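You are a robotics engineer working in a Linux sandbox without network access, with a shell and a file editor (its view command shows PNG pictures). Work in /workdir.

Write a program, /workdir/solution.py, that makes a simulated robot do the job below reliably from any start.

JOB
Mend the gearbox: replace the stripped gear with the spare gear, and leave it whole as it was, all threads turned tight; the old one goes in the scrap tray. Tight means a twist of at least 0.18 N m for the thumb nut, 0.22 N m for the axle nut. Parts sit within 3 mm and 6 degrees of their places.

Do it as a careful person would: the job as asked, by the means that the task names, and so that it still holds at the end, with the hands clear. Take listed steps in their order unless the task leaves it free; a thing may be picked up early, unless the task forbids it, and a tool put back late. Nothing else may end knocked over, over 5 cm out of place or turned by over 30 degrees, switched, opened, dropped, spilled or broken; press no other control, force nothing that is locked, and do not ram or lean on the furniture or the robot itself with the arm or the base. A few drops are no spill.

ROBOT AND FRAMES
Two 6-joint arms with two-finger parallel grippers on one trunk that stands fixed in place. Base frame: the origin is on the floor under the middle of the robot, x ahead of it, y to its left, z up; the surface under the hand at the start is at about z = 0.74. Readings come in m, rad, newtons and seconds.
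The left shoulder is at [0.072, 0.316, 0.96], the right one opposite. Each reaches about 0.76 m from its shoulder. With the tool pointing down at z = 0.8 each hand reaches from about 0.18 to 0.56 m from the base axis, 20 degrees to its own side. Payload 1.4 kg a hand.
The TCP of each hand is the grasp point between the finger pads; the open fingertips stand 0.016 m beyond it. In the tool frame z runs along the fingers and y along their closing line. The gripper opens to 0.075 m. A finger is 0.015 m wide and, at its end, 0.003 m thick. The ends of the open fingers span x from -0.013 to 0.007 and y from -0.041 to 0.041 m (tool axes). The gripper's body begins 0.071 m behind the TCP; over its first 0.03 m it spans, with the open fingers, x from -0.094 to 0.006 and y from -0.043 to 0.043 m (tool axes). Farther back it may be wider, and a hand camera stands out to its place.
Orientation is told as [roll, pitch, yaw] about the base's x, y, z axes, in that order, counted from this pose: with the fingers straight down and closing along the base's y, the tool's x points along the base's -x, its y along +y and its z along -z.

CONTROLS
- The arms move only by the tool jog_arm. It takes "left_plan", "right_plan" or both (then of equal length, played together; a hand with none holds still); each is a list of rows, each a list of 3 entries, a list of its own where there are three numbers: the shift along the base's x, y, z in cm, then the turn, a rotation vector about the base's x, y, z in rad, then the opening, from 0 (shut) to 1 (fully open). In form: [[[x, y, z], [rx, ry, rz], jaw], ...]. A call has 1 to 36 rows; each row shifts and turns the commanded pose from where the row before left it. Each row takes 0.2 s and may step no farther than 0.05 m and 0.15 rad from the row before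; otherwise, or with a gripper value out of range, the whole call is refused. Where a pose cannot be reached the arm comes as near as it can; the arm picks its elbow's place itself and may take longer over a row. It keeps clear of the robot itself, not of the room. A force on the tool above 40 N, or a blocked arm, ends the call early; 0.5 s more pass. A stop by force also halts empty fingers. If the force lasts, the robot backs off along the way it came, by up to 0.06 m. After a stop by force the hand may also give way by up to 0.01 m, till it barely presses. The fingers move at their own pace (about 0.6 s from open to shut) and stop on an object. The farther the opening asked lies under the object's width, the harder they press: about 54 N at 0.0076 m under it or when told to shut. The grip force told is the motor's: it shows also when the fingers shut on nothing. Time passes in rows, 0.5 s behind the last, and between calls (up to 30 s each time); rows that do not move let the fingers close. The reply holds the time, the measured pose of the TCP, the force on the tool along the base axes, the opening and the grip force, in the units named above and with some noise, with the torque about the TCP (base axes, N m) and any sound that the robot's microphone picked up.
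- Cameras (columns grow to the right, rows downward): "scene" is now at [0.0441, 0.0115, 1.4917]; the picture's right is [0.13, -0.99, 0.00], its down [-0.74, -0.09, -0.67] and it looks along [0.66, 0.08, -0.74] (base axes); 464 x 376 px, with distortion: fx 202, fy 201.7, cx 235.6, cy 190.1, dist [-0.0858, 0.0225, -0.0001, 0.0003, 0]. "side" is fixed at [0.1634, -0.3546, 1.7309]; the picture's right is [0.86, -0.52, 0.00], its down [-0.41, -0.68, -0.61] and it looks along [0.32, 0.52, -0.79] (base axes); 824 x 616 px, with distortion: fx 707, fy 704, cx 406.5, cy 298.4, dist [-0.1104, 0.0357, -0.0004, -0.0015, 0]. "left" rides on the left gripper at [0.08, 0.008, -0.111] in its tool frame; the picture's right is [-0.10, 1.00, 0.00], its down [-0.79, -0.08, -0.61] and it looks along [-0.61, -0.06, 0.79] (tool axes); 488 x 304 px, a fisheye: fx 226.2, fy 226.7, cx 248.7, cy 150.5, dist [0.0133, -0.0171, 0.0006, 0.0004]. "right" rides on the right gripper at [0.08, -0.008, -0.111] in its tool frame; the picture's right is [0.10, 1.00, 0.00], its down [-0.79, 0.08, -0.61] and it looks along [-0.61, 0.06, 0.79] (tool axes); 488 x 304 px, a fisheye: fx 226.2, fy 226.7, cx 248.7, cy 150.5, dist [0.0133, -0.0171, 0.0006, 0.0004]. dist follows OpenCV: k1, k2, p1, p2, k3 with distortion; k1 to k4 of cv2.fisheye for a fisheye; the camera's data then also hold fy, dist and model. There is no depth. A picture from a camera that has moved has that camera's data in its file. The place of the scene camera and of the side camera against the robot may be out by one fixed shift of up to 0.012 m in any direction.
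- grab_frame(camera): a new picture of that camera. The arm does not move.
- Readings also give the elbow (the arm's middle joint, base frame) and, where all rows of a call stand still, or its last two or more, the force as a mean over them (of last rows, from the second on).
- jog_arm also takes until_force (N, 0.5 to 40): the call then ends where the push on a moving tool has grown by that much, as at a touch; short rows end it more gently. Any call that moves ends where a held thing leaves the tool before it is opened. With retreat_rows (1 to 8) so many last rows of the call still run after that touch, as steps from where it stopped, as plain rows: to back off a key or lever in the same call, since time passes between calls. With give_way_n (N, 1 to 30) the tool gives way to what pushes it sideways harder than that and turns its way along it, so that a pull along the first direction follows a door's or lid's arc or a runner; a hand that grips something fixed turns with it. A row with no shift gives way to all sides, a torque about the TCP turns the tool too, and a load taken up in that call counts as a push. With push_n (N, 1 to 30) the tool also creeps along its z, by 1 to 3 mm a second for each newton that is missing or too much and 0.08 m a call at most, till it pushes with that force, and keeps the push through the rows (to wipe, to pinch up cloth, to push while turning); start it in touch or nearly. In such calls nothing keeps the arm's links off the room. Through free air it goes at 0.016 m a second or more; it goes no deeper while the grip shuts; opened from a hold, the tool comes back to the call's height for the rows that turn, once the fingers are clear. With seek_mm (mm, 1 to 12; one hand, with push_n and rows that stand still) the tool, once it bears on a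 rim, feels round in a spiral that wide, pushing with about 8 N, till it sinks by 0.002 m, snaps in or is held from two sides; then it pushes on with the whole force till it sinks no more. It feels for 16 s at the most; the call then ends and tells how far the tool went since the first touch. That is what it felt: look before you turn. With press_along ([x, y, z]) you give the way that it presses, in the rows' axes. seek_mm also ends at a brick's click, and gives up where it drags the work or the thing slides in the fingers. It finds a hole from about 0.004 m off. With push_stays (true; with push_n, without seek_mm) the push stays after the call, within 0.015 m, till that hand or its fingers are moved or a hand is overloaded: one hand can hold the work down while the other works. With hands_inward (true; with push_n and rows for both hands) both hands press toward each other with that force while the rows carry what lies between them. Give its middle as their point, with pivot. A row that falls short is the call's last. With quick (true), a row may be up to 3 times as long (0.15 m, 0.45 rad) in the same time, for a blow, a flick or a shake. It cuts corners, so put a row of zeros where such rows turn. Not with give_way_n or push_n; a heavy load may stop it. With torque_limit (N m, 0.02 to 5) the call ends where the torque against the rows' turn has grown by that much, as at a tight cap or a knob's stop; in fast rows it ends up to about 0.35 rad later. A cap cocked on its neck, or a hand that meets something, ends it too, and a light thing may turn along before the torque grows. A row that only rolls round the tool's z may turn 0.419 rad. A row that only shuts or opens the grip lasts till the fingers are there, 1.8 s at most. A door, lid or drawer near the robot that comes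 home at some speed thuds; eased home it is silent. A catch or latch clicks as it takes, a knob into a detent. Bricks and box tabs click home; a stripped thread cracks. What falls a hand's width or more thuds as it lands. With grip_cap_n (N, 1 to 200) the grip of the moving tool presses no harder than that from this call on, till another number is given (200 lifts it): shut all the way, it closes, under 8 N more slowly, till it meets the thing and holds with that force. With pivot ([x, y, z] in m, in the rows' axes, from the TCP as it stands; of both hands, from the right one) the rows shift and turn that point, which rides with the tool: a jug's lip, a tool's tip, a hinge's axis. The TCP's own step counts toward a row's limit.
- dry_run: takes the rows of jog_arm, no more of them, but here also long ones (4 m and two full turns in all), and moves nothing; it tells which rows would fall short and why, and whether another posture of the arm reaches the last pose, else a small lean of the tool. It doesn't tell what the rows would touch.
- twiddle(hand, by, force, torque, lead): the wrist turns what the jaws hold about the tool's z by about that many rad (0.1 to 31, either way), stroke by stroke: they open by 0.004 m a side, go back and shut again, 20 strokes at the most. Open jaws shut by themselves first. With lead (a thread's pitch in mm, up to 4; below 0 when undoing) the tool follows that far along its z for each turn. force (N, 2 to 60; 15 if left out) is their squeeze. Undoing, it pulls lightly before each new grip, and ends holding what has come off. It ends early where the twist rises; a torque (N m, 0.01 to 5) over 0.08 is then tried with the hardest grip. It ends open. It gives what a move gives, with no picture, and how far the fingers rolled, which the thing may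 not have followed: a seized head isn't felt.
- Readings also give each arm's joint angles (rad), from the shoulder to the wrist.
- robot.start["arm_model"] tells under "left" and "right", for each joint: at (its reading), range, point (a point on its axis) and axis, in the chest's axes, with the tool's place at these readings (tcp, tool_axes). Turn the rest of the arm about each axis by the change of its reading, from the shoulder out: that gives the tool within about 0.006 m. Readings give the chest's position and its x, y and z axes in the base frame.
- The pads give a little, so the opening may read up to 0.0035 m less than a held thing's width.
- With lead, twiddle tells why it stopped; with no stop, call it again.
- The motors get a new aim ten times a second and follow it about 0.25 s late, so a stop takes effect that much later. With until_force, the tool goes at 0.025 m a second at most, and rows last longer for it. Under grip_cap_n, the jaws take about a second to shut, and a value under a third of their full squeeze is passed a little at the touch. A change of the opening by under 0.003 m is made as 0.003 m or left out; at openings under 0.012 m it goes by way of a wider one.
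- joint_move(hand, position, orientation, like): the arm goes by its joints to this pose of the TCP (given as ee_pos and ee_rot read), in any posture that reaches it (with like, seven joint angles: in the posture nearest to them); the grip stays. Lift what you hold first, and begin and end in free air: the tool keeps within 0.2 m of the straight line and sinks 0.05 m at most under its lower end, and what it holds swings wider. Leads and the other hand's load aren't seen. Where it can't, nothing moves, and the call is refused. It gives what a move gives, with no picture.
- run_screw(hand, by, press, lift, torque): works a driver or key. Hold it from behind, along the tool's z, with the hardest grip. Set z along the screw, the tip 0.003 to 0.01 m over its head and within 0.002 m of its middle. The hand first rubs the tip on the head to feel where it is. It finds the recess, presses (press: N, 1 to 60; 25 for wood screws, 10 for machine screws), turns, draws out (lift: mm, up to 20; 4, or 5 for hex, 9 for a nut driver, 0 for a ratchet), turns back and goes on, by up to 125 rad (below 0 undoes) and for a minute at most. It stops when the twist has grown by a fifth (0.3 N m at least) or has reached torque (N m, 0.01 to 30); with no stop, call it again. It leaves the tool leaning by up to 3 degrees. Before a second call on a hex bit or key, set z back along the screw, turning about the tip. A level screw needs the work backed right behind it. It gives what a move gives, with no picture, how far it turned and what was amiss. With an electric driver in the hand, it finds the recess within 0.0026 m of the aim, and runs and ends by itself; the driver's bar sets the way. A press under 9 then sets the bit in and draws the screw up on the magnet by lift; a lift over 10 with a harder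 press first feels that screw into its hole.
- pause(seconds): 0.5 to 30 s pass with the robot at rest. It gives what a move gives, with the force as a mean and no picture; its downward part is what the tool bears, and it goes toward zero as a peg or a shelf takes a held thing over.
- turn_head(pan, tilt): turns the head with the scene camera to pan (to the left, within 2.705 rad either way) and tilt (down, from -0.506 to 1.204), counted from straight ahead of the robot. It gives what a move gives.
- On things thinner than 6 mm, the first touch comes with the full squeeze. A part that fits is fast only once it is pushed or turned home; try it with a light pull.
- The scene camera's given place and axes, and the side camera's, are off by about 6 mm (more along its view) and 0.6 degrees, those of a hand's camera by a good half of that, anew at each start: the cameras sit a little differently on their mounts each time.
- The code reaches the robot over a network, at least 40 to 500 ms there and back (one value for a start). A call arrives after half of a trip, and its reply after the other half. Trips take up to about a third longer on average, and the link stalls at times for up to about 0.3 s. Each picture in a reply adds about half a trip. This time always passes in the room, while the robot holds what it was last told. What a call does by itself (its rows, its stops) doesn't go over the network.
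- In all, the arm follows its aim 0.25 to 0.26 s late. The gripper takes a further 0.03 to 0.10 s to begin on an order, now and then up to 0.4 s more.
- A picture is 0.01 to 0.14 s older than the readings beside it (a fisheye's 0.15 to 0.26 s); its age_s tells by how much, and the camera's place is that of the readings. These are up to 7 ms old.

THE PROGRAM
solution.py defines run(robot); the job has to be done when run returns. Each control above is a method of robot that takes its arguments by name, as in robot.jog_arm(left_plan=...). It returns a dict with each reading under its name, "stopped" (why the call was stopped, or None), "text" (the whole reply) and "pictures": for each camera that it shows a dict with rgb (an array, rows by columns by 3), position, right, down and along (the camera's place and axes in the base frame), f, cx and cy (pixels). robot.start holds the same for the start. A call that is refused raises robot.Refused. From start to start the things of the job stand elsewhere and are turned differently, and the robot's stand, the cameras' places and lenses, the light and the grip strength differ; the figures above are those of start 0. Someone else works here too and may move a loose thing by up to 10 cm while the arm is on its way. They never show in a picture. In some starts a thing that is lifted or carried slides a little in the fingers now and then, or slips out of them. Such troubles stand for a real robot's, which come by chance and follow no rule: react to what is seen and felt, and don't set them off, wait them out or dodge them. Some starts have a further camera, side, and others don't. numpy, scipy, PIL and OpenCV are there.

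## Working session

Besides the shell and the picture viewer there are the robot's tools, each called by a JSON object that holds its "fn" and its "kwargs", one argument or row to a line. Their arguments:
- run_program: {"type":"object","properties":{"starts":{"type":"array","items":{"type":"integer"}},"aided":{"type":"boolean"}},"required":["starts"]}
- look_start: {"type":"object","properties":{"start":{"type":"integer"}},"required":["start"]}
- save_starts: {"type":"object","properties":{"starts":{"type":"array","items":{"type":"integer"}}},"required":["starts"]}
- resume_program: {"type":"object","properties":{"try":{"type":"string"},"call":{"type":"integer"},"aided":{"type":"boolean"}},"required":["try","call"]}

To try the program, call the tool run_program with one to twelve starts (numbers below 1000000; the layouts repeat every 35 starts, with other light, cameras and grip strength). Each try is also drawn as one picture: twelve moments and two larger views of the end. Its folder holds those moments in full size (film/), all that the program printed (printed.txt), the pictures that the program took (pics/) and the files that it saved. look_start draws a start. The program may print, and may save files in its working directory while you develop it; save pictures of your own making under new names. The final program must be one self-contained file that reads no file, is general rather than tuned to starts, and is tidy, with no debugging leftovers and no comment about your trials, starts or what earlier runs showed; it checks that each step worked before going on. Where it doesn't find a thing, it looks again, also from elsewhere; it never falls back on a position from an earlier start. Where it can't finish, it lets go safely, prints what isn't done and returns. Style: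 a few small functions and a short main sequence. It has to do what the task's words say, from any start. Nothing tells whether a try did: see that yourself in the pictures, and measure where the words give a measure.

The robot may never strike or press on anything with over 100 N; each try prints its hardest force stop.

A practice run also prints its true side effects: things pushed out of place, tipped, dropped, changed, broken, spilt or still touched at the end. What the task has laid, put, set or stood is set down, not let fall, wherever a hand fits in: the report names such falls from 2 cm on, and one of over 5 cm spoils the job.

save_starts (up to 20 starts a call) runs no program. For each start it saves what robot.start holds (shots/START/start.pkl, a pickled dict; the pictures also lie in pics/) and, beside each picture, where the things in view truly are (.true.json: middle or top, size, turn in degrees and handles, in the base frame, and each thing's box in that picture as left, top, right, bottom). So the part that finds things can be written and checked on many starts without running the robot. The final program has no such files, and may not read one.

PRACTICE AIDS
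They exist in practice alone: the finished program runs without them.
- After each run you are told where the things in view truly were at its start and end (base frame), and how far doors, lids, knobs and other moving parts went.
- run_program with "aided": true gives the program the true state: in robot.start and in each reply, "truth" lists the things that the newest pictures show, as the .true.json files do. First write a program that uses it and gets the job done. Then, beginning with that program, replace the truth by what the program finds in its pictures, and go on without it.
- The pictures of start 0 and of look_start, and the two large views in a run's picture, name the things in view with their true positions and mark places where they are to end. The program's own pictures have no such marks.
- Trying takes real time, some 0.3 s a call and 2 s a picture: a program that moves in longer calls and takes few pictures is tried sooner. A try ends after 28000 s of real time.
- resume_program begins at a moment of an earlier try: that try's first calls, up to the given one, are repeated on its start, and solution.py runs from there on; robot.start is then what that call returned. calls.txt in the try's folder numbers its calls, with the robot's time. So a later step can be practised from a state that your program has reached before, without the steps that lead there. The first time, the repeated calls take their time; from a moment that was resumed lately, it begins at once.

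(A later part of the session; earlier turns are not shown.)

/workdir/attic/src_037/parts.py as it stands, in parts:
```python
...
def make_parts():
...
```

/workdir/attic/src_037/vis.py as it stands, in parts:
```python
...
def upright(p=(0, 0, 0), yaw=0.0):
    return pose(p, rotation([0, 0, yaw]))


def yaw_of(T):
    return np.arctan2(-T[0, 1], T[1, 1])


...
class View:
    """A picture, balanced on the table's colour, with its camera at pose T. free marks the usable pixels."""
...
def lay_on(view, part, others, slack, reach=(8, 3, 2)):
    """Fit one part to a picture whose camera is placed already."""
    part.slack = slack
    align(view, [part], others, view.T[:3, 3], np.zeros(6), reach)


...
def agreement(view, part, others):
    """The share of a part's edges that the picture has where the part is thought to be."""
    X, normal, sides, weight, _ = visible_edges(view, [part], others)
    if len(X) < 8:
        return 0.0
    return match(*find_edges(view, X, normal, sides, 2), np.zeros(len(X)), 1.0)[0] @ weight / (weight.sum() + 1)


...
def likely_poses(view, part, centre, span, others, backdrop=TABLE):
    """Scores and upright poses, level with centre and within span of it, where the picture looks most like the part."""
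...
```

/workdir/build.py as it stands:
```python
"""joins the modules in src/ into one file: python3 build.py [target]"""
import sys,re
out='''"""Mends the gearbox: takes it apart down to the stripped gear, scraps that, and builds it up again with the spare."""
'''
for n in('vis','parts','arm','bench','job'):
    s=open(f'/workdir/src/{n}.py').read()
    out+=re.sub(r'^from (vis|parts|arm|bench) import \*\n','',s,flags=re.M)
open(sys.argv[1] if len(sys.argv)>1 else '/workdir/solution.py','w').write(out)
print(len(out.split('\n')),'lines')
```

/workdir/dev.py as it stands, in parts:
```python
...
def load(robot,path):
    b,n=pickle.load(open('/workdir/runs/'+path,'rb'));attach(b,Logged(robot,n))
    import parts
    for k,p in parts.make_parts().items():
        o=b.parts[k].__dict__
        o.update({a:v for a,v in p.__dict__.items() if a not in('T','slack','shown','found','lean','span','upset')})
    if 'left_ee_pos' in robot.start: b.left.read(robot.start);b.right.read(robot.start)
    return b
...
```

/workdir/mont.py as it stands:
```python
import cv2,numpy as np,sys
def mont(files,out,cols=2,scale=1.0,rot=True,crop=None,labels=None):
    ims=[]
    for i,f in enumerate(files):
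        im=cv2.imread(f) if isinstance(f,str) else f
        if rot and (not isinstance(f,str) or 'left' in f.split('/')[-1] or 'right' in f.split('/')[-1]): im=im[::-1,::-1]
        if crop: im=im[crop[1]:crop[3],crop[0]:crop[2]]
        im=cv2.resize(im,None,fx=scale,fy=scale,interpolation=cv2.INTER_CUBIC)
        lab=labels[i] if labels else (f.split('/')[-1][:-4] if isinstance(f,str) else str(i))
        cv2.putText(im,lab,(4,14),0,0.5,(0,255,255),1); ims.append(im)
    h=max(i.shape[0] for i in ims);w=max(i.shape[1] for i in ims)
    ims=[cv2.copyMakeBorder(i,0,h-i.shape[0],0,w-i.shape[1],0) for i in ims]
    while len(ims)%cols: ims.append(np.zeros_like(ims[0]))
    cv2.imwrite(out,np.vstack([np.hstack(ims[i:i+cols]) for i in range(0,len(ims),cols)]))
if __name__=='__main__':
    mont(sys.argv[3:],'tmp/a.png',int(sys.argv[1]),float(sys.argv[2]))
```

```bash
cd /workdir
cat > tmp/tight.py <<'EOF'
import pickle,glob,sys,numpy as np
for f in sorted(g for r in sys.argv[1:] for g in glob.glob(f'/workdir/runs/{r}_start*/log.pkl')):
    log,_=pickle.load(open(f,'rb'));log=[pickle.loads(l) for l in log]
    g=[r['left_gripper_force'] for n,name,k,r in log if r.get('left_gripper_force',0)>20 and 0.024<r['left_width']<0.027]
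    # tighten sequences: 2+-row calls with the jaws shut following a grip call
    seqs=[];cur=None
    for n,name,k,r in log:
        p=k.get('left_plan')
        if name=='jog_arm' and p and len(p)==2 and p[0][2]==0 and 0.02<r['left_width']<0.04:
            if 'grip_cap_n' in k: cur=[r['left_width']];seqs.append(cur)
            elif cur is not None: cur.append(r['left_torque'][2])
        else: cur=None
    print(f.split('/')[-2],'grip %.0f'%np.median(g) if g else '', ' | '.join('%s %s'%('A' if s[0]>.03 else 'T',' '.join('%d'%round(100*t) for t in s[1:])) for s in seqs if len(s)>1))
EOF
python3 tmp/tight.py 028 029 033 034 | cut -c1-330
```

```text
028_start103  
028_start35 grip 54 T 5 7 6 7 | T 29 22 25 29 39 43 49 54 | T 11 11 5 8 | T 8 4 6 5 | T 47 61 | A 6 8 6 11 | A 7 9 9 6 | A 44 57 70
028_start39 grip 51 T 35 41 48 56 | T 25 32 33 42 44 53 54 | A 11 9 9 4 | A 5 7 5 9 | A 6 7 5 5 | A 37 61 73
028_start44 grip 56 
028_start60 grip 60 T 26 32 38 51 56 | T 39 46 34 25 38 50 60 | A 5 7 8 6 | A 8 6 7 9 | A 53 87
028_start73 grip 52 T 29 27 29 36 42 46 54 | T 11 14 15 19 | T 33 23 29 36 36 48 53 | T 9 6 6 7 | T 7 7 6 7 | T 39 44 46 58 | A 9 3 8 7 | A 5 6 11 13 | A 6 4 8 6 | A 4 4 6 11 | A 5 6 5 8 | A 36 67 74
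028_start84 grip 51 T 5 8 4 6 | T 31 33 42 45 50 | T 4 7 9 9 | T 3 4 6 7 | T 47 51 | T 4 3 5 6 | T 4 4 8 9 | T 27 17 33 46 50 | A 4 7 2 10 | A 8 4 10 5 | A 49 62
028_start96 grip 57 
029_start103 grip 54 
029_start105 grip 54 T 43 49 55 | T 13 14 13 14 | T 43 48 43 33 23 18 25 44 54 62 | A 15 35 76 84
029_start44  
029_start73 grip 52 T 31 41 41 51 55 | T 24 28 30 30 35 37 35 40 44 44 44 37 30 25 28 38 47 | T 47 42 31 22 32 37 54 69 | A 45 55
029_start74 grip 51 T 32 43 50 42 32 27 17 22 29 52 54 | T 26 25 14 26 38 45 51 | A 53 68
029_start96 grip 57 T 40 27 22 27 30 44 51 55 | T 4 9 5 4 | T 44 40 30 20 25 31 46 55 | A 45 58
033_start103 grip 54 T 37 46 60 | T 39 47 48 | A 48 54
033_start110 grip 58 T 35 29 27 34 39 47 55 | T 40 46 47 | A 29 56 79
033_start111 grip 59 T 48 60 | T 45 55 | A 49 41 76 82
033_start115 grip 60 T 33 40 47 53 | T 31 25 30 43 46 52 | A 3 0 5 3 | A 37 36 77 78
033_start117 grip 52 T 33 18 28 35 42 52 55 | T 24 24 41 44 50 58 | A 11 8 8 9 | A 54 75
033_start44 grip 56 T 37 44 55 46 | T 49 60 | A 4 6 3 5 | A 37 71 73
034_start120 grip 56 T 18 27 35 48 55 | T 22 21 30 31 38 45 52 | A 56 68
034_start121 grip 50 T 47 59 | T 26 20 18 24 37 49 51 | A 6 5 7 6 | A 54 72
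034_start122 grip 50 T 28 26 34 40 49 43 53 58 | T 33 39 48 52 | A 40 51 57
034_start123 grip 60 T 47 53 | T 42 47 57 | A 5 8 4 2 | A 7 4 8 8 | A 3 5 4 4 | A 51 50
034_start124 grip 59 T 46 53 | T 16 22 24 28 34 40 47 48 | A 51 67
034_start125 grip 51 T 33 48 50 | T 26 36 34 44 53 56 | A 42 48 55
034_start126 grip 57 T 39 48 50 | T 35 28 16 28 35 43 50 56 | A 7 6 7 6 | A 57 88
034_start127 grip 57 
034_start128 grip 52 T 26 39 47 53 | T 35 28 21 20 30 40 48 56 | A 25 63 74
034_start129 grip 52 T 38 42 36 34 25 15 29 40 49 58 | T 33 22 12 25 34 49 50 | A 22 69 78
034_start130 grip 60 T 43 51 58 | T 49 44 41 32 21 28 34 51 62 | A 52 71
034_start131 grip 57 T 5 9 6 5 | T 23 38 49 60 | T 41 33 21 19 34 43 49 58 | A 27 65 73
```

```bash
cd /workdir && python3 build.py && cmp solution.py attic/solution_037.py && echo same; awk '$2>1150 && $2<1620 && $4=="grab_frame"{printf "%s@%d ", $1,$2}' runs/037_start135/calls.txt; echo; head -5 runs/037_start135/calls.txt; cat runs/037_start135/pics/999_left.json | head -c 600
```

```text
1891 lines
same
478@1157 483@1167 491@1185 493@1187 507@1214 512@1225 517@1234 523@1250 532@1266 534@1269 540@1278 546@1287 552@1296 556@1302 562@1312 568@1321 574@1330 580@1339 585@1347 591@1356 597@1365 603@1375 609@1384 615@1393 621@1402 627@1412 633@1421 639@1430 645@1440 650@1448 656@1458 662@1467 668@1476 674@1486 678@1492 690@1510 701@1531 706@1541 711@1576 717@1586 722@1593 732@1616 
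1 0.9 s joint_move
2 3.1 s jog_arm
3 6.6 s jog_arm
4 6.7 s grab_frame
5 7.6 s joint_move
{"position": [0.4562, 0.0908, 0.9292], "right": [-0.9969, 0.0213, 0.0765], "down": [0.0708, 0.6738, 0.7356], "along": [-0.0359, 0.7386, -0.6731], "f": 226.2, "cx": 248.7, "cy": 150.5, "fy": 226.7, "dist": [0.0133, -0.0171, 0.0006, 0.0004], "model": "fisheye", "age_s": 0.202}
```

```bash
cd /workdir && python3 mont.py 3 1.0 $(for n in 512 517 523 532 534 540 546 552 556 574 609 674 690 711 722; do echo runs/037_start135/pics/${n}_left.png; done)
```

```text
[ WARN:0@0.015] global loadsave.cpp:275 findDecoder imread_('runs/037_start135/pics/512_left.png'): can't open/read file: check file path/integrity
Traceback (most recent call last):
  File "/workdir/mont.py", line 16, in <module>
    mont(sys.argv[3:],'tmp/a.png',int(sys.argv[1]),float(sys.argv[2]))
    ~~~~^^^^^^^^^^^^^^^^^^^^^^^^^^^^^^^^^^^^^^^^^^^^^^^^^^^^^^^^^^^^^^
  File "/workdir/mont.py", line 6, in mont
    if rot and (not isinstance(f,str) or 'left' in f.split('/')[-1] or 'right' in f.split('/')[-1]): im=im[::-1,::-1]
                                                                                                        ~~^^^^^^^^^^^
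TypeError: 'NoneType' object is not subscriptable
```

View /workdir/tmp/a.png

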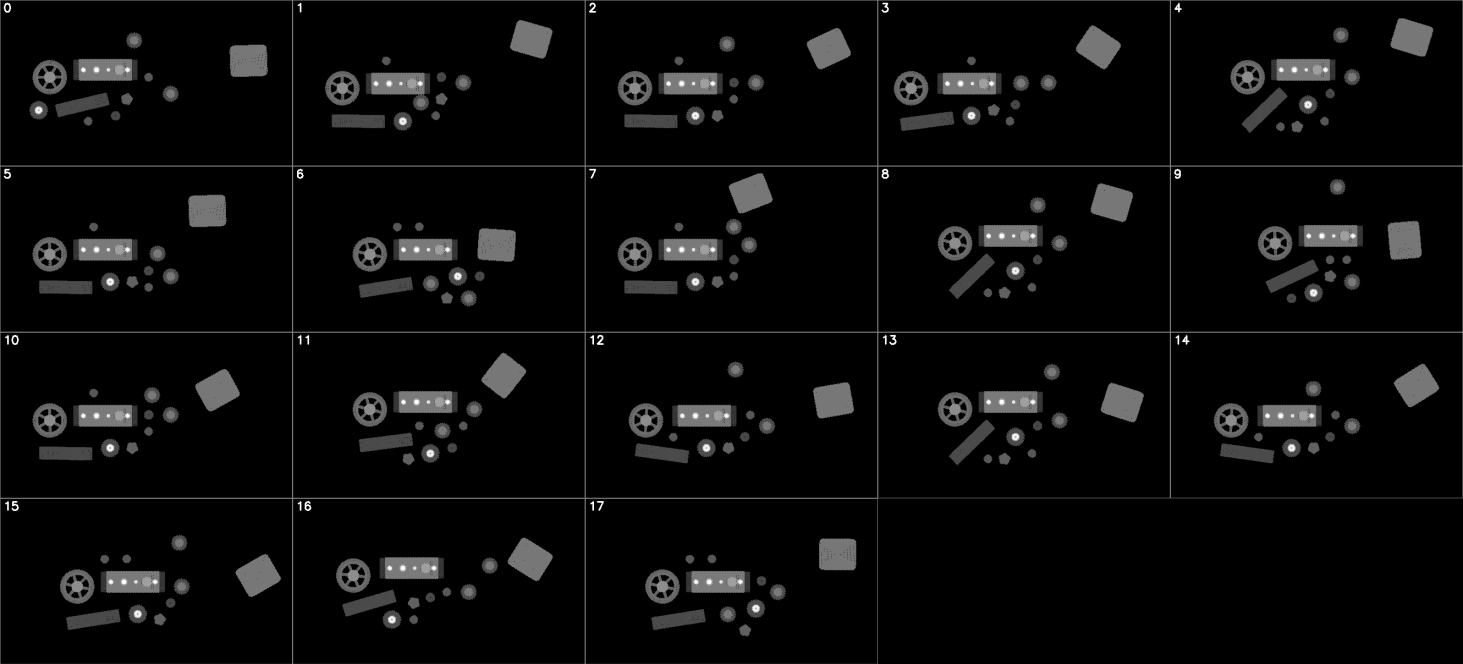

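```bash
cd /workdir && cat > tmp/pics_at.py <<'EOF'
"""pics_at.py try t0 t1 step cols scale: montage of the program's own pictures between two robot times"""
import sys,os,glob
sys.path.insert(0,'/workdir')
from mont import mont
d='/workdir/runs/'+sys.argv[1];t0,t1,step,cols=map(int,sys.argv[2:6]);scale=float(sys.argv[6])
times=[float(l.split()[1]) for l in open(d+'/calls.txt') if 'grab_frame' in l]
files=sorted((f for f in glob.glob(d+'/pics/*.png') if int(os.path.basename(f).split('_')[0])>0),key=lambda f:int(os.path.basename(f).split('_')[0]))
print(len(times),len(files))
sel=[(t,f) for t,f in zip(times,files) if t0<=t<=t1][::step]
mont([f for t,f in sel],'/workdir/tmp/a.png',cols,scale,labels=['%d s %s'%(t,os.path.basename(f)[:-4]) for t,f in sel])
EOF
python3 tmp/pics_at.py 037_start135 1205 1365 1 3 1.0
```

```text
200 200
```

View /workdir/tmp/a.png

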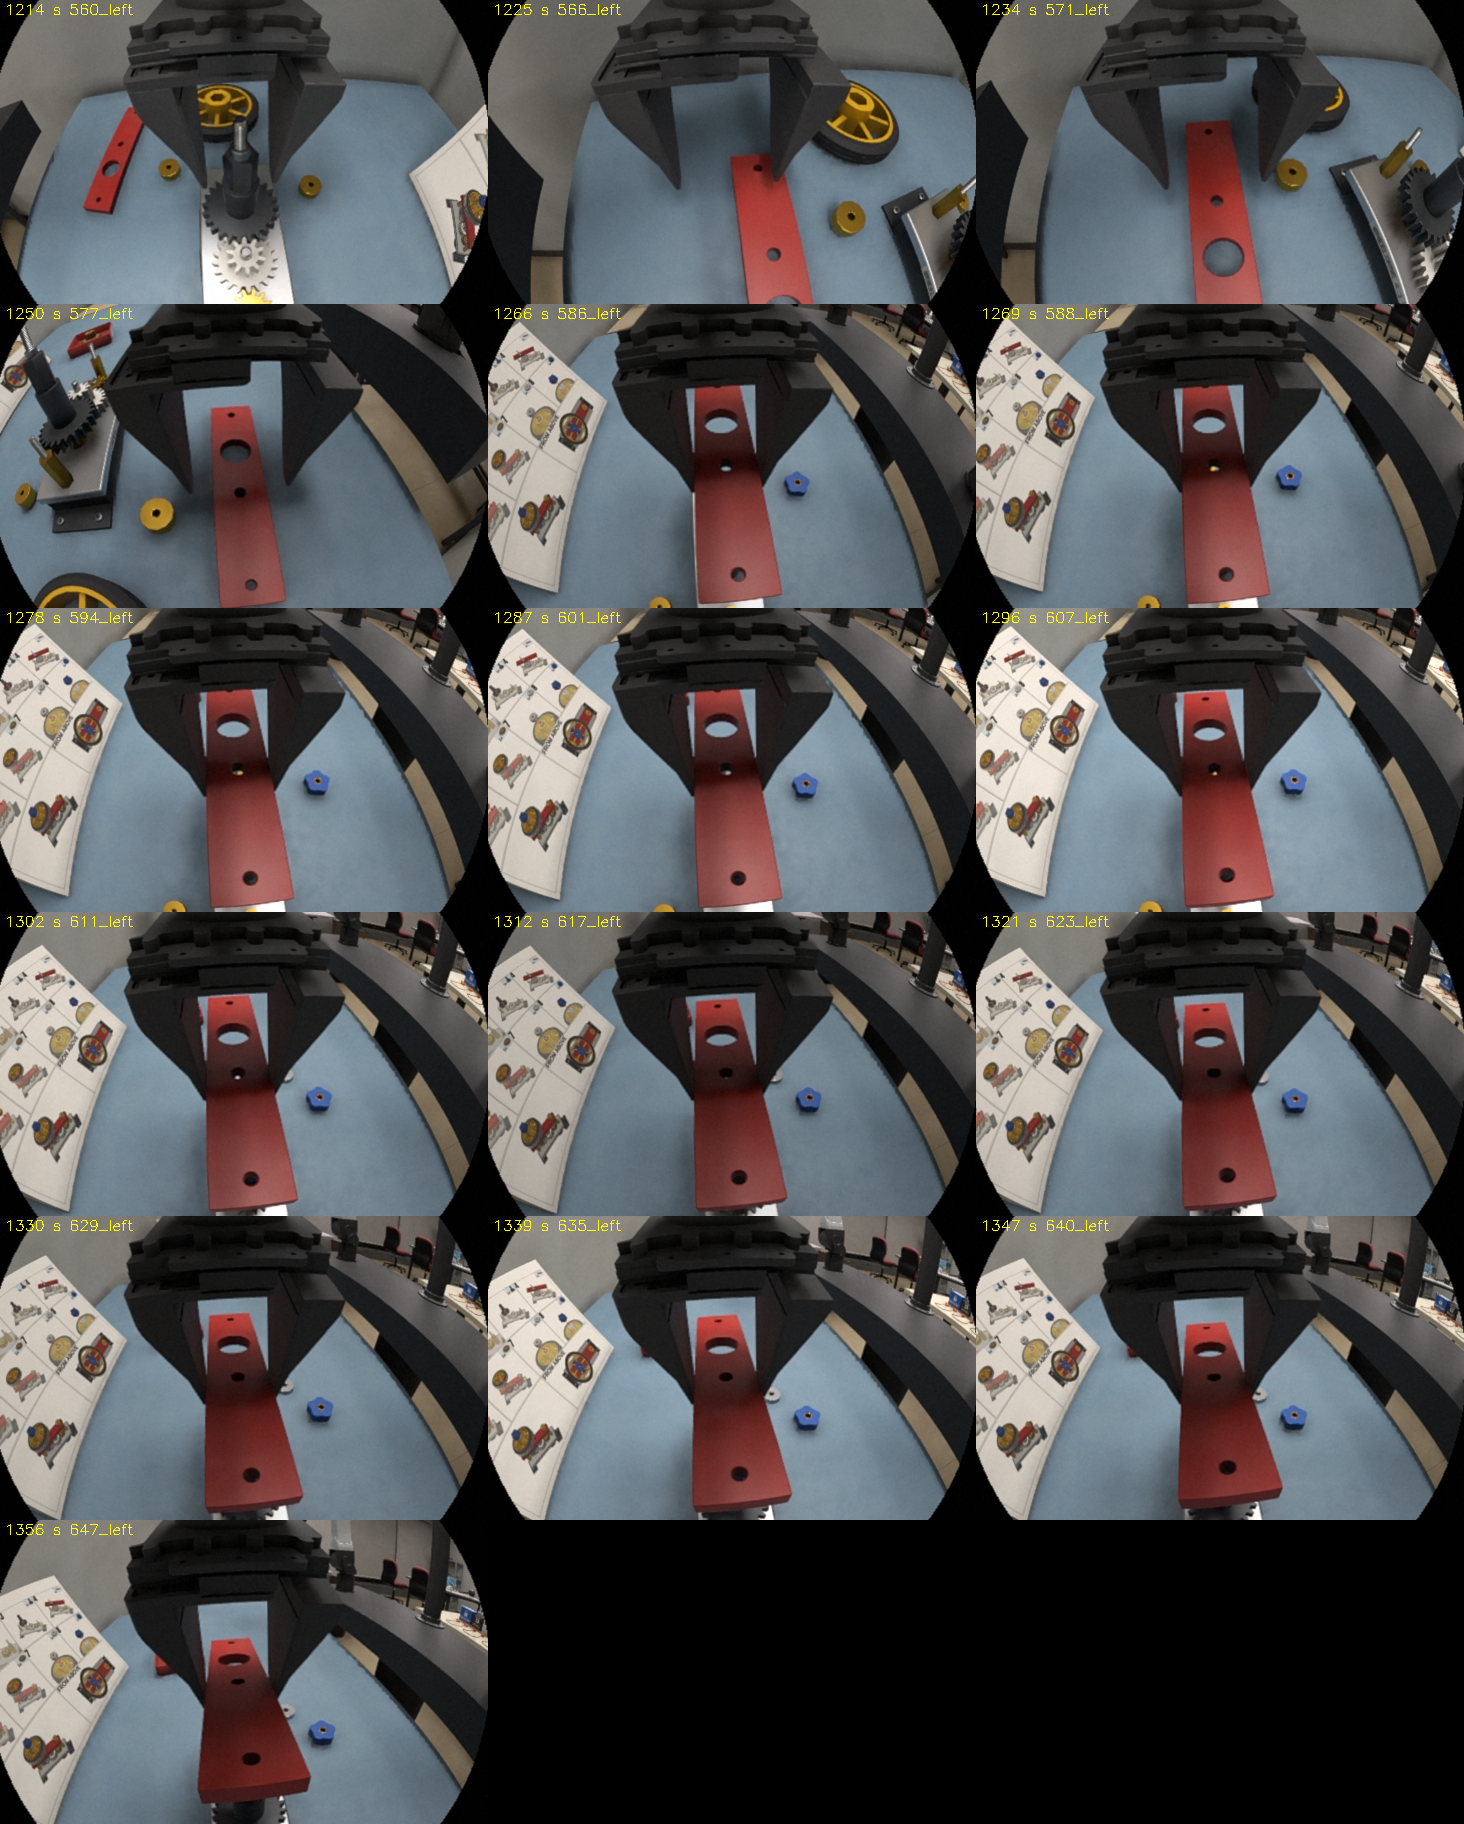

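```bash
cd /workdir; sed -n 55,508p src/vis.py
```

```text
    return pose(pivot + d[:3] - R @ pivot, R)


def moved(T, d):
    return pose(T[:3, 3] + d[:3], rotation(d[3:]) @ T[:3, :3])


def difference(A, B):
    """The shift and turn that lead from pose B to pose A."""
    return np.r_[A[:3, 3] - B[:3, 3], rotvec(A[:3, :3] @ B[:3, :3].T)]


def raised(T, dz):
    return pose([0, 0, dz]) @ T


def wrapped(angle, period=2 * np.pi):
    return (angle + period / 2) % period - period / 2


def ramp(x, low, high):
    return np.clip((x - low) / (high - low), 0, 1)


# ---------------------------------------------------------------- pictures

TABLE_Z = 0.74
TABLE_RGB = np.array([105., 135., 155.])
TABLE, RED, YELLOW, BLUE, BLACK, METAL, WHITE, BROWN, BRASS, LIGHT, ANY = range(11)


def sample(image, uv):
    uv = uv.astype(np.float32)
    return cv2.remap(image, uv[..., 0], uv[..., 1], cv2.INTER_LINEAR, borderMode=cv2.BORDER_REPLICATE)


def table_colour(raw):
    px = cv2.GaussianBlur(raw, (0, 0), 2).reshape(-1, 3) + 1
    blue = np.log(px[:, 2] / px[:, 0])
    lit = px[:, 1] > 0.6 * np.percentile(px[:, 1], 75)
    top = np.percentile(blue[lit], 85)
    return np.median(px[lit & (np.abs(blue - top) < 0.08)], 0)


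def likeness(rgb):
    """How well each pixel fits each material, from 0 to 1."""
    r, g, b = np.log(np.moveaxis(np.maximum(rgb, 0), -1, 0) + 6)
    light, cool = np.exp(g), b - r
    red = ramp(r - g, 0.25, 0.55) * ramp(g - b, 0.7, 0.4)
    yellow = ramp(g - b, 0.3, 0.65) * ramp(r - g, 0.75, 0.5)
    blue = ramp(cool, 0.52, 0.75)
    table = ramp(cool, 0.12, 0.27) * ramp(cool, 0.68, 0.52) * ramp(light, 30, 60)
    plain = (1 - red) * (1 - yellow) * (1 - blue)
    black = ramp(light, 100, 65) * plain
    white = ramp(light, 40, 110) * ramp(cool, 0.3, 0.17) * plain
    brown = ramp(-cool, 0.1, 0.35) * (1 - red)
    brass = np.maximum(ramp(-cool, 0.05, 0.4) * ramp(r - g, 0.9, 0.55), 0.3 * black)
    metal, anything = 0.3 + 0.7 * plain, np.ones_like(r)
    return np.stack([table, red, yellow, blue, black, metal, white, brown, brass, 1 - black, anything], -1)


class View:
    """A picture, balanced on the table's colour, with its camera at pose T. free marks the usable pixels."""

    def __init__(self, pic):
        R = np.array([pic['right'], pic['down'], pic['along']]).T
        self.T = pose(pic['position'], Rot.from_matrix(R).as_matrix())
        self.f, self.c = np.array([pic['f'], pic.get('fy', pic['f'])]), np.array([pic['cx'], pic['cy']])
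        self.fisheye = pic.get('model') == 'fisheye'
        self.k = np.asarray(pic['dist'], float)[:4 if self.fisheye else 2]
        raw = pic['rgb'].astype(np.float32)
        self.size = np.array(raw.shape[1::-1])
        self.rgb = cv2.GaussianBlur((raw * (TABLE_RGB / table_colour(raw))).astype(np.float32), (0, 0), 0.6)
        self.dx, self.dy = (cv2.Scharr(self.rgb, cv2.CV_32F, *order) / 32 for order in ((1, 0), (0, 1)))
        self.likeness = likeness(self.rgb)
        v, u = np.indices(raw.shape[:2])
        lit = (cv2.GaussianBlur(raw.max(2), (0, 0), 2) > 8) | (np.hypot(u - self.c[0], v - self.c[1]) < 0.9 * self.f[0])
        self.free = cv2.erode(lit.astype(np.uint8), np.ones((9, 9), np.uint8))

    def bulge(self, a):
        return 1 + sum(k * np.minimum(a, 1.5) ** (2 * i + 2) for i, k in enumerate(self.k))

    def project(self, X):
        P = (X - self.T[:3, 3]) @ self.T[:3, :3]
        r = np.hypot(P[..., 0], P[..., 1]) + 1e-12
        a = np.arctan2(r, P[..., 2]) if self.fisheye else r / np.maximum(P[..., 2], 1e-3)
        return P[..., :2] * (a * self.bulge(a) / r)[..., None] * self.f + self.c

    def rays(self, uv):
        m = (uv - self.c) / self.f
        a = d = norm(m) + 1e-12
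        for _ in range(6):
            a = d / self.bulge(a)
        a = a if self.fisheye else np.arctan(a)
        return np.concatenate([m * (np.sin(a) / d)[..., None], np.cos(a)[..., None]], -1) @ self.T[:3, :3].T

    def pixels(self, uv):
        ij = np.clip(np.round(uv).astype(int), 0, self.size - 1)
        return ij[..., 1], ij[..., 0]

    def is_free(self, uv):
        return np.all((uv > 2) & (uv < self.size - 3), -1) & (self.free[self.pixels(uv)] > 0)


# ---------------------------------------------------------------- shapes

ANGLES = np.linspace(0, 2 * np.pi, 721)


def polar(radius):
    return np.c_[np.cos(ANGLES), np.sin(ANGLES)] * np.reshape(radius, (-1, 1))


def hexagon(flat):
    return flat / np.cos(wrapped(ANGLES, np.pi / 3))


def toothed(count, root, tip):
    return np.interp(np.abs(wrapped(ANGLES * count / (2 * np.pi), 1)), [0.115, 0.305], [tip, root])


def spaced(line, z, step):
    """Evenly spaced points along a level line at height z."""
    length = np.r_[0, np.cumsum(norm(np.diff(line, axis=0)))]
    even = np.linspace(0, length[-1], max(20, int(length[-1] / step)) + 1)
    return np.c_[np.interp(even, length, line[:, 0]), np.interp(even, length, line[:, 1]), np.full(len(even), z)]


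class Solid:
    """An upright box (size: a pair of half widths) or tube (size: its radius, or radii by angle), given in mm.

    edges names those that show well: top, bottom, sides, and the rim of the hole above and underneath."""

    def __init__(self, material, size, z0, z1, edges='tbs', x=0.0, y=0.0, yaw=0.0, bore=0.0):
        self.material, self.edges, self.T = material, edges, upright([x / 1e3, y / 1e3, 0], yaw)
        self.z, self.bore, self.size = np.array([z0, z1]) / 1e3, bore / 1e3, np.array(size) / 1e3
        self.is_box, self.is_round = self.size.size == 2, self.size.size == 1
        self.outline = self.size * [[1, 1], [-1, 1], [-1, -1], [1, -1], [1, 1]] if self.is_box else polar(self.size)
        self.radius = norm(self.outline).max()
        step = 0.002 if self.is_box or self.is_round else 0.0012
        self.rims = [spaced(self.outline, z, step) for z, key in zip(self.z, 'bt') if key in edges]
        self.rims += [spaced(polar(self.bore), z, step) for z, key in zip(self.z, 'uh') if key in edges]
        scales = np.linspace(self.bore / self.radius, 1, int((self.radius - self.bore) / 0.003) + 2)
        rings = [(scale, z) for scale in scales for z in self.z] + [(1, z) for z in np.arange(*self.z, 0.003)[1:]]
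        self.points = apply(self.T, np.vstack([spaced(self.outline * scale, z, 0.003) for scale, z in rings]))

    def hit(self, o, d):
        """The distance along each ray from o to this solid, both in the solid's frame."""
        d = np.where(np.abs(d) < 1e-9, 1e-9, d)
        near, far = np.sort((self.z[:, None] - o[2]) / d[:, 2], 0)
        if self.is_box:
            for i in (0, 1):
                a, b = np.sort((np.array([-1, 1])[:, None] * self.size[i] - o[i]) / d[:, i], 0)
                near, far = np.maximum(near, a), np.minimum(far, b)
        else:
            flat = d[:, 0] ** 2 + d[:, 1] ** 2
            mid = -(d[:, :2] @ o[:2]) / flat
            off = o[:2] @ o[:2] - mid ** 2 * flat
            outer, inner = (np.sqrt(np.maximum(r ** 2 - off, 0) / flat) for r in (self.radius, self.bore))
            near, far = np.maximum(near, mid - outer), np.minimum(far, mid + outer)
            near = np.where(np.abs(near - mid) < inner, mid + inner, near)
        near = np.where((near < far) & (near > 0), near, np.inf)
        if not self.is_box and not self.is_round:
            i = np.flatnonzero(np.isfinite(near))
            t = near[i] + (far[i] - near[i]) * np.linspace(0, 1, 10)[:, None] ** 2
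            x, y = o[0] + t * d[i, 0], o[1] + t * d[i, 1]
            inside = np.hypot(x, y) < np.interp(np.arctan2(-y, -x) + np.pi, ANGLES, self.size)
            near[i] = np.where(inside, t, np.inf).min(0)
        return near

    def lines(self, o):
        """Polylines along the edges that may show from o."""
        if 's' not in self.edges:
            return self.rims
        bearing = unit(self.outline - o[:2]) @ [-o[1], o[0]]
        levels = max(4, int(np.ptp(self.z) / 0.002))
        return self.rims + [np.linspace(np.r_[c, self.z[0]], np.r_[c, self.z[1]], levels)
                            for c in self.outline[[bearing.argmin(), bearing.argmax()]]]


def placed(parts):
    return [(solid, part.T @ solid.T) for part in parts for solid in part.solids]


def cast(parts, origin, rays):
    """The distance to, and the material of, the first solid along each ray."""
    depth, material = np.full(len(rays), np.inf), np.full(len(rays), TABLE)
    for solid, T in placed(parts):
        to = apply(T, np.array([0, 0, solid.z.mean()])) - origin
        close = np.flatnonzero((rays @ to) ** 2 > to @ to - solid.radius ** 2 - np.ptp(solid.z) ** 2 / 4)
        if len(close):
            t = solid.hit((origin - T[:3, 3]) @ T[:3, :3], rays[close] @ T[:3, :3])
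            material[close[t < depth[close]]] = solid.material
            depth[close] = np.minimum(depth[close], t)
    return depth, material


# ---------------------------------------------------------------- laying shapes on a picture's edges

SEEN = 0.4  # the share of its edges from which on a thing counts as seen


def normals(view, X, along):
    """Normals of edge points in the picture, and how many pixels of edge each point stands for."""
    tangent = (view.project(X + 0.05 * along) - view.project(X)) * 20
    return unit(tangent[:, ::-1] * [-1, 1] + 1e-9), norm(tangent)


def visible_edges(view, parts, others):
    """The parts' edge points that show: places, normals, materials either side, weights and owners."""
    eye = view.T[:3, 3]
    lines = [(i, apply(T, line)) for i, part in enumerate(parts) for solid, T in placed([part])
             for line in solid.lines((eye - T[:3, 3]) @ T[:3, :3])]
    X, along = np.vstack([(l[1:] + l[:-1]) / 2 for _, l in lines]), np.vstack([np.diff(l, axis=0) for _, l in lines])
    owner = np.concatenate([np.full(len(l) - 1, i) for i, l in lines])
    uv, (normal, length) = view.project(X), normals(view, X, along)
    i = np.flatnonzero(view.is_free(uv + 2 * normal) & view.is_free(uv - 2 * normal))
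    i = i[cast(parts + others, eye, unit(X[i] - eye))[0] > norm(X[i] - eye) - 0.0012]
    sides = np.array([cast(parts + others, eye, view.rays(uv[i] + s * normal[i]))[1] for s in (-1.8, 1.8)])
    weight = np.minimum(length[i] / 2.5, 1) * np.where(sides[0] == sides[1], 0.4, 1)
    return X[i], normal[i], sides, weight, owner[i]


def find_edges(view, X, normal, sides, reach):
    """The best few edges in the picture across each point: their offsets in pixels, and their scores."""
    s = np.arange(-reach - 2, reach + 2.1, 0.5)
    grid = view.project(X)[:, None] + s[None, :, None] * normal[:, None]
    dx, dy = sample(view.dx, grid), sample(view.dy, grid)
    across = norm(dx * normal[:, :1, None] + dy * normal[:, 1:, None])
    total = np.sqrt((dx ** 2 + dy ** 2).sum(2)) + 1e-3
    free = view.is_free(grid)
    fit = [view.likeness[(*view.pixels(grid), material[:, None])] * free for material in sides]
    here = across[:, 4:-4]
    score = (here >= across[:, 3:-5]) * (here > across[:, 5:-3]) * ramp(here, 2, 14) * (across / total)[:, 4:-4] ** 4
    score *= (0.05 + fit[0][:, :-8]) * (0.05 + fit[1][:, 8:]) * free[:, 4:-4]
    before, after = across[:, 2:-6], across[:, 6:-2]
    offset = s[4:-4] + np.clip(0.5 * (after - before) / np.maximum(2 * here - before - after, 1e-3), -0.5, 0.5)
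    best = np.argsort(-score, 1)[:, :4]
    return np.take_along_axis(offset, best, 1), np.take_along_axis(score, best, 1)


def jacobian(view, X, normal, pivot):
    uv = view.project(X)
    G = np.stack([((view.project(X + 1e-5 * e) - uv) * normal).sum(1) for e in np.eye(3)], 1) / 1e-5
    return np.hstack([G, np.cross(X - pivot, G)])


def match(offset, score, predicted, sigma):
    """How surely each point has an edge near its predicted offset, and where that is."""
    p = score * np.exp(-0.5 * ((offset - predicted[:, None]) / sigma) ** 2)
    total = p.sum(1) + 1e-12
    return total / (total + 0.1), (p * offset).sum(1) / total


def settle(J, edges, weight, slack, so_far, reach):
    """The step that lays the points on the edges found, trusting ever nearer ones only; and how surely each lies."""
    step = np.zeros(len(slack))
    for sigma in np.repeat(np.geomspace(reach / 2, 0.6, 6), 3):
        sure, target = match(*edges, J @ step, sigma)
        Jw = J.T * sure * weight / (sigma ** 2 + 1)
        step = np.linalg.solve(Jw @ J + np.diag(slack ** -2), Jw @ target - so_far / slack ** 2)
    return step, sure


def align(view, parts, others, pivot, slack, reach=(8, 3, 2), held=None):
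    """Move the camera (about pivot) and the parts, each within its slack, till the parts' edges lie on the picture's.

    held moves with the camera. Notes in each part how much of its edges should show and what share was found."""
    if not parts:
        return
    slack = np.concatenate([slack] + [part.slack for part in parts]) + 1e-6
    so_far = np.zeros(len(slack))
    for part in parts:
        part.shown = part.found = 0.0
    for r in reach:
        X, normal, sides, weight, owner = visible_edges(view, parts, others + [held] * bool(held))
        if len(X) < 8:
            return
        J = np.zeros((len(X), 1 + len(parts), 6))
        J[:, 0] = -jacobian(view, X, normal, pivot)
        J[range(len(X)), 1 + owner] = jacobian(view, X, normal, np.array([part.T[:3, 3] for part in parts])[owner])
        step, sure = settle(J.reshape(len(X), -1), find_edges(view, X, normal, sides, r), weight, slack, so_far, r)
        so_far += step
        for thing in [view] + [held] * bool(held):
            thing.T = twist(step[:6], pivot) @ thing.T
        for i, (part, d) in enumerate(zip(parts, step[6:].reshape(-1, 6))):
            part.T, part.shown = moved(part.T, d), weight[owner == i].sum()
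            part.found = (sure * weight)[owner == i].sum() / (part.shown + 1)


def lay_on(view, part, others, slack, reach=(8, 3, 2)):
    """Fit one part to a picture whose camera is placed already."""
    part.slack = slack
    align(view, [part], others, view.T[:3, 3], np.zeros(6), reach)


def swivelled(view, parts):
    """The camera's pose, panned and tilted to where the parts best cover their own colours in the picture."""
    eye, rays = view.T[:3, 3], view.rays(np.argwhere(view.free[::4, ::4])[:, ::-1] * 4.0)
    material = cast(parts, eye, rays)[1]
    rays, material = rays[material != TABLE], material[material != TABLE]
    evidence = view.likeness * (1 - view.likeness[..., :1])
    turns = [rotation(view.T[:3, :2] @ angles) for angles in product(np.linspace(-0.14, 0.14, 29), repeat=2)]
    R = max(turns, key=lambda R: evidence[(*view.pixels(view.project(eye + rays @ R)), material)].sum())
    return pose(eye, R @ view.T[:3, :3])


def agreement(view, part, others):
    """The share of a part's edges that the picture has where the part is thought to be."""
    X, normal, sides, weight, _ = visible_edges(view, [part], others)
    if len(X) < 8:
        return 0.0
    return match(*find_edges(view, X, normal, sides, 2), np.zeros(len(X)), 1.0)[0] @ weight / (weight.sum() + 1)


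def find_turn(view, part, others):
    """Turn a part about its axis to where its teeth, lobes or holes fit the picture clearly better, if anywhere."""
    step = np.pi if part.is_long else 0.0015 / part.radius
    start, turns, scores = part.T, wrapped(np.arange(0, part.period - 1e-6, step), part.period), []
    for turn in turns:
        part.T = start @ upright(yaw=turn)
        scores.append(agreement(view, part, others) - 0.03 * (abs(turn) > 0.1))
    part.T = start @ upright(yaw=turns[np.argmax(scores)]) if scores else start


def examine(view, part, guesses, others, slack):
    """Fit a part from the best of some guesses at its pose, the first being the likeliest; whether it shows."""
    fits = []
    for guess in guesses:
        part.T = guess
        lay_on(view, part, others, slack)
        strain = np.sum(((part.T - guess)[:3, 3] / (slack[:3] + 1e-4)) ** 2)
        fits.append((part.found - 0.02 * strain - 0.05 * bool(fits), part.T))
        if fits[-1][0] > 0.55 and strain < 2:
            break
    part.T = max(fits, key=lambda fit: fit[0])[1]
    if not part.is_long:
        find_turn(view, part, others)
    lay_on(view, part, others, slack / 2, (3, 2))
    return part.found > SEEN and part.shown > 15


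# ---------------------------------------------------------------- finding things

STEP = 0.003


def square(half):
    n = int(half / STEP)
    return np.moveaxis(np.mgrid[-n:n + 1, -n:n + 1], 0, -1) * STEP


def footprint(part, yaw):
    """The part's materials as seen from above, the cells that show it, and a ring of cells around it."""
    gap = 0.003 + np.ptp(part.solids[0].z) / 2
    cells, known = square(part.radius + gap + 0.012), part.T
    part.T = upright(yaw=yaw)
    rays = unit(np.insert(cells.reshape(-1, 2), 2, -10.0, 1))
    material = cast([part], np.array([0, 0, 10.0]), rays)[1].reshape(cells.shape[:2])
    part.T, away = known, ndimage.distance_transform_edt(~ndimage.binary_fill_holes(material != TABLE)) * STEP
    return material, material != TABLE, (away > gap) & (away < gap + 0.01)


def likely_poses(view, part, centre, span, others, backdrop=TABLE):
    """Scores and upright poses, level with centre and within span of it, where the picture looks most like the part."""
    middle, eye = part.solids[0].z.mean() + 0.003, view.T[:3, 3]
    grid = np.insert(square(span + part.radius), 2, middle, 2) + centre
    uv, hidden = view.project(grid), np.isfinite(cast(others, eye, unit(grid - eye).reshape(-1, 3))[0])
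    free = (view.is_free(uv) & ~hidden.reshape(grid.shape[:2])).astype(np.float32)
    like = view.likeness[view.pixels(uv)] * free[..., None]
    like[..., 1:ANY] *= 1 - like[..., :1]
    total = lambda image, cells: cv2.filter2D(image, -1, cells.astype(np.float32), borderType=cv2.BORDER_CONSTANT)
    yaws, scores = np.arange(16 if part.is_long else 1) * np.pi / 16, []
    for yaw in yaws:
        material, inside, ring = footprint(part, yaw)
        fit = sum(total(like[..., m], material == m) for m in np.unique(material[inside]))
        around = total(like[..., backdrop], ring) / (total(free, ring) * 0.8 + ring.sum() * 0.2)
        scores.append(fit / (total(free, inside) * 0.6 + inside.sum() * 0.4) * around ** 2)
    best, turn = np.max(scores, 0), yaws[np.argmax(scores, 0)]
    peaks = np.argwhere((best == ndimage.maximum_filter(best, 15)) & (best > 0.12))
    peaks = [tuple(ij) for ij in peaks if all(norm(grid[tuple(ij)][:2] - p.T[:2, 3]) > 0.02 for p in others)]
    peaks = sorted(peaks, key=lambda ij: -best[ij])[:3]
    return [(best[ij], upright(grid[ij] - [0, 0, middle], turn[ij])) for ij in peaks]


def is_bare(view, X, others):
    """Whether the picture shows plain table under the points X, as far as the known things let it be seen."""
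    under = view.project(X * [1, 1, 0] + [0, 0, TABLE_Z])
    region = cv2.fillPoly(np.zeros_like(view.free), [cv2.convexHull(np.round(under).astype(np.int32))], 1)
    odd = cv2.dilate(region, np.ones((13, 13))) * view.free * (view.likeness[..., TABLE] < 0.3)
    rows, columns = np.nonzero(odd)
    odd[rows, columns] = np.isinf(cast(others, view.T[:3, 3], view.rays(np.c_[columns, rows].astype(float)))[0])
    return ndimage.binary_opening(odd, np.ones((7, 7))).sum() < 100


def stray_places(view, part, others):
    """Places, on the table or on other things, where the picture has a part's colour that nothing known explains."""
    eye, body = view.T[:3, 3], part.solids[0]
    rays = view.rays(np.argwhere(np.ones_like(view.free))[:, ::-1].astype(float))
    depth, expected = cast(others, eye, rays)
    depth = np.minimum(depth, (eye[2] - TABLE_Z) / np.maximum(-rays[:, 2], 0.1))
    like = view.likeness.reshape(len(rays), -1)
    odd = like[:, body.material] * (1 - like[range(len(rays)), expected]) * (1 - like[:, TABLE])
    blobs = ndimage.label(ndimage.binary_opening(odd.reshape(view.free.shape) * view.free > 0.4, np.ones((3, 3))))[0]
    for pixels in ndimage.value_indices(blobs.ravel(), ignore_value=0).values():
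        distance, ray = np.percentile(depth[pixels], 20), unit(rays[pixels].mean(0))
        if 0.15 < len(pixels[0]) * (distance / view.f[0]) ** 2 / cv2.contourArea(body.outline.astype(np.float32)) < 2.5:
            yield eye + ray * (distance + part.middle[2] / ray[2])


def colour_gain(view, part, others):
    """By how much the part's outline holds its own colours rather than those of what would show without it."""
    eye, uv = view.T[:3, 3], view.project(apply(part.T, part.points[::5]))
    uv = uv[view.is_free(uv)]
    (near, own), (far, other) = (cast(things, eye, view.rays(uv)) for things in ([part], others))
    like, shows = view.likeness[view.pixels(uv)], np.flatnonzero(near < far)
    return (like[shows, own[shows]] - like[shows, other[shows]]).sum() / (len(shows) + 5)


def lies(part, middle):
    """Poses, upright and upside down first, in which a part may lie about its middle."""
    turns = np.arange(8 if part.is_long else 1) * np.pi / 8
    for tilt, count in zip(np.radians([0, 180, 35, 65, 90, 115, 145]), (1, 1, 6, 8, 12, 8, 6)):
        for angles in product(np.arange(count) * 2 * np.pi / count, [tilt], turns):
            yield pose(middle, Rot.from_euler('ZYZ', angles).as_matrix()) @ pose(-part.middle)


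def fit_lie(views, part, T, others, slack, reach):
    """Fit a part to each picture in turn, beginning at T; its score, its pose and whether the pictures bear it out."""
    part.T, scores = T, []
    for view in views:
        ray, gap = part.T[:3, 3] - view.T[:3, 3], apply(part.T, part.points)[:, 2].min() - TABLE_Z
        if gap < 0.02:
            part.T = pose(-ray * gap / ray[2]) @ part.T
        lay_on(view, part, others, np.repeat(slack, 3), reach)
        scores.append((part.found, np.sqrt(part.shown), colour_gain(view, part, others)))
    found, size, colour = np.transpose(scores)
    return (found * size) @ (1 + colour), part.T, found.mean() > 0.35 and colour.max() > 0.3


def find_lie(views, part, p, others):
    """The pose of a part that lies in any way near p, if these pictures show it."""
    fits = []
    for view in views:
        q = min(stray_places(view, part, others), key=lambda q: norm(q - p), default=p + 1)
        if norm(q - p) < 0.05:
            reach = (int(max(4, 0.35 * view.f[0] * part.radius / norm(q - view.T[:3, 3]))), 4, 2)
            rough = [fit_lie([view], part, T, others, (0.005, 0.2), reach) for T in lies(part, q)]
            for _, part.T, _ in rough[:2] + sorted(rough[2:], key=lambda fit: -fit[0])[:6]:
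                find_turn(view, part, others)
                T = fit_lie(views, part, part.T, others, (0.003, 0.1), (4, 2))[1]
                fits.append(fit_lie(views, part, T, others, (0.002, 0.05), (3, 2)))
    _, T, borne_out = max(fits, key=lambda fit: fit[0], default=(0, None, False))
    return T if borne_out else None
```

```bash
cd /workdir && cat > tmp/tbridge.py <<'EOF'
import sys,json;sys.path.insert(0,'/workdir/src')
import numpy as np,cv2
from job import *
def load(f):
    pic=json.load(open(f+'.json'));pic['rgb']=cv2.imread(f+'.png')[...,::-1].copy();return View(pic)
P=make_parts();br=P['bridge']
for n in(566,571,577):
    v=load(f'/workdir/runs/037_start135/pics/{n}_left')
    for sc,T in likely_poses(v,br,np.array([.33,.33,TABLE_Z]),.15,[])[:1]:
        for flip in(0,np.pi):
            br.T=T@upright(yaw=flip)
            lay_on(v,br,[],np.array([.005,.005,.004,.03,.03,.1]),(16,8,3,2))
            a=agreement(v,br,[]);T0=br.T;br.T=T0@upright(yaw=np.pi);b=agreement(v,br,[])
            print(n,'%.2f'%sc,(T0[:3,3]*1e3).round(1),round(np.degrees(yaw_of(T0))),'shown %.0f found %.2f  agree %.3f flipped %.3f'%(br.shown,br.found,a,b))
EOF
python3 tmp/tbridge.py
```

```text
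566 0.49 [321.6 427.1 736.8] -7 shown 332 found 0.45  agree 0.452 flipped 0.430
566 0.49 [321.5 427.1 736.9] 173 shown 340 found 0.43  agree 0.436 flipped 0.459
571 0.65 [310.8 354.4 738.7] 174 shown 220 found 0.88  agree 0.883 flipped 0.656
571 0.65 [310.4 351.4 739.2] -6 shown 221 found 0.65  agree 0.672 flipped 0.762
577 0.64 [309.3 362.7 735.3] 173 shown 244 found 0.80  agree 0.818 flipped 0.636
577 0.64 [309.3 362.8 735.4] -7 shown 250 found 0.62  agree 0.633 flipped 0.814
```

```bash
cd /workdir && cat ov.py | head -50; cat tmp/ed.py; sed -n 1,40p tmp/drops.py
```

```text
"""python3 ov.py run scale cols tags|numbers [crop] -> tmp/a.png pictures with the model's edges"""
import sys,pickle;sys.path.insert(0,'/workdir/src')
from bench import *
import glob,importlib.util
spec=importlib.util.spec_from_file_location('mont','/workdir/mont.py');M=importlib.util.module_from_spec(spec);spec.loader.exec_module(M)
class Fake:
    def __init__(s,pic): s.pic=dict(pic,rgb=cv2.imdecode(pic['rgb'],1)[...,::-1]) if pic['rgb'].ndim<3 else pic
    def grab_frame(s,camera): return {'pictures':{camera:s.pic}}
def view_of(r):
    a=Arm.__new__(Arm);a.robot=Fake(r['pic']);a.side=r['side'];a.mount=r['mount'];a.width=r['width']
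    a.__class__=type('A',(Arm,),{'tool':r['tool']});return a.view()
def parts_of(r):
    P=make_parts()
    for k,T in r['poses'].items(): P[k].T=T
    return P
def overlay(view,parts,scale=2,crop=None,dots=True):
    im=(255*np.clip(view.rgb[...,::-1]/235,0,1)**.7).astype(np.uint8);im=cv2.resize(im,None,fx=scale,fy=scale,interpolation=cv2.INTER_CUBIC)
    if dots:
        fr=cv2.resize(view.free,None,fx=scale,fy=scale,interpolation=cv2.INTER_NEAREST);im[cv2.morphologyEx(fr,cv2.MORPH_GRADIENT,np.ones((2,2)))>0]=(255,0,255)
        X,n,sides,weight,_=visible_edges(view,parts,[])
        if len(X):
            w,t=match(*find_edges(view,X,n,sides,2),np.zeros(len(X)),.6)
            for p,ww in zip(view.project(X),w): cv2.circle(im,tuple(np.round(((p+.5)*scale-.5)*16).astype(int)),12,(0,255,0) if ww>.5 else (0,0,255) if ww<.2 else (0,160,255),-1,cv2.LINE_AA,4)
    if crop: im=im[int(crop[1]*scale):int(crop[3]*scale),int(crop[0]*scale):int(crop[2]*scale)]
    return im
if __name__=='__main__':
    log,views=pickle.load(open(glob.glob(f'runs/{sys.argv[1]}*/log.pkl')[0],'rb'))
    sel=sys.argv[4].split(',');views=[r for r in views if r['tag'] in sel or str(r['n']) in sel or sel==['all'] or any('-' in s and s[0].isdigit() and int(s.split('-')[0])<=r['n']<=int(s.split('-')[1]) for s in sel)]
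    crop=(134,30,364,240) if 'crop' in sys.argv else None
    M.mont([overlay(view_of(r),[p for p in parts_of(r).values() if p.T is not None],float(sys.argv[2]),crop,'plain' not in sys.argv) for r in views],'tmp/a.png',int(sys.argv[3]),1,labels=[f"{r['n']} {r['tag']}" for r in views])
def edit(path,pairs):
    s=open('/workdir/'+path).read()
    for a,b in pairs:
        assert s.count(a)==1,(path,a,s.count(a))
        s=s.replace(a,b)
    open('/workdir/'+path,'w').write(s)
def between(path,start,end,new):
    """replace from the line beginning with start up to (not including) the one beginning with end"""
    s=open('/workdir/'+path).read();i=s.index('\n'+start)+1;j=s.index('\n'+end,i)+1 if end else len(s)
    open('/workdir/'+path,'w').write(s[:i]+new+s[j:])
"""the drop dataset: cases() -> (run, drop record, truth, views)"""
from fake import *
import dev
def cases(runs='030'):
    for d in sorted(glob.glob(f'/workdir/runs/{runs}*')):
        run=d.split('/')[-1];log,views=load(run);res,scenes=pickle.load(open(d+'/drops.pkl','rb'))
        for r in res:
            nm=dev.TRUE.get(r['name'],r['name'])
            key=lambda t:tuple(t['centre'])
            before={key(t) for k in log if k<r['first']-3 for t in (log[k][3].get('truth') or []) if t['name']==nm}
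            vs=[v for v in views if r['first']<v['n']<=r['last']]
            now=[t for k in log if r['first']<k<=r['last'] for t in (log[k][3].get('truth') or []) if t['name']==nm]
            new=[t for t in now if all(norm(np.array(key(t))-b)>.004 for b in before)]
            t=new[-1] if new else None
            yield run,log,r,t,vs,[s for s in scenes if r['first']<s[0]<=r['last']]
if __name__=='__main__':
    import ov;ims=[];labels=[]
    for run,log,r,t,vs,sc in cases():
        print(run,r['name'],round(r['at']*1e3),t and (((np.array(t['centre'])-r['axle'])*1e3).round().tolist(),t['tilt']),len(vs))
        if t:
            c=np.array(t['centre']);best=None
            for v in vs:
                V=ov.view_of(v);uv=V.project(c);d=norm(c-V.T[:3,3])
                others=[p for k,p in ov.parts_of(v).items() if p.T is not None and k!=r['name']]
                if V.is_free(uv) and cast(others,V.T[:3,3],unit(c-V.T[:3,3])[None])[0][0]>d-.012 and (best is None or d<best[0]): best=d,V,uv
            if best:
                d,V,uv=best;h=int(226*.06/d);im=cv2.getRectSubPix((255*np.clip(V.rgb[...,::-1]/235,0,1)**.7).astype(np.uint8),(2*h,2*h),tuple(map(float,uv)))
                ims.append(cv2.resize(im,(240,240),interpolation=cv2.INTER_CUBIC));labels.append(f"{run[-2:]} {r['name'][:9]} {t['tilt']}")
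    ov.M.mont(ims,'/workdir/tmp/a.png',8,1,labels=labels)
```

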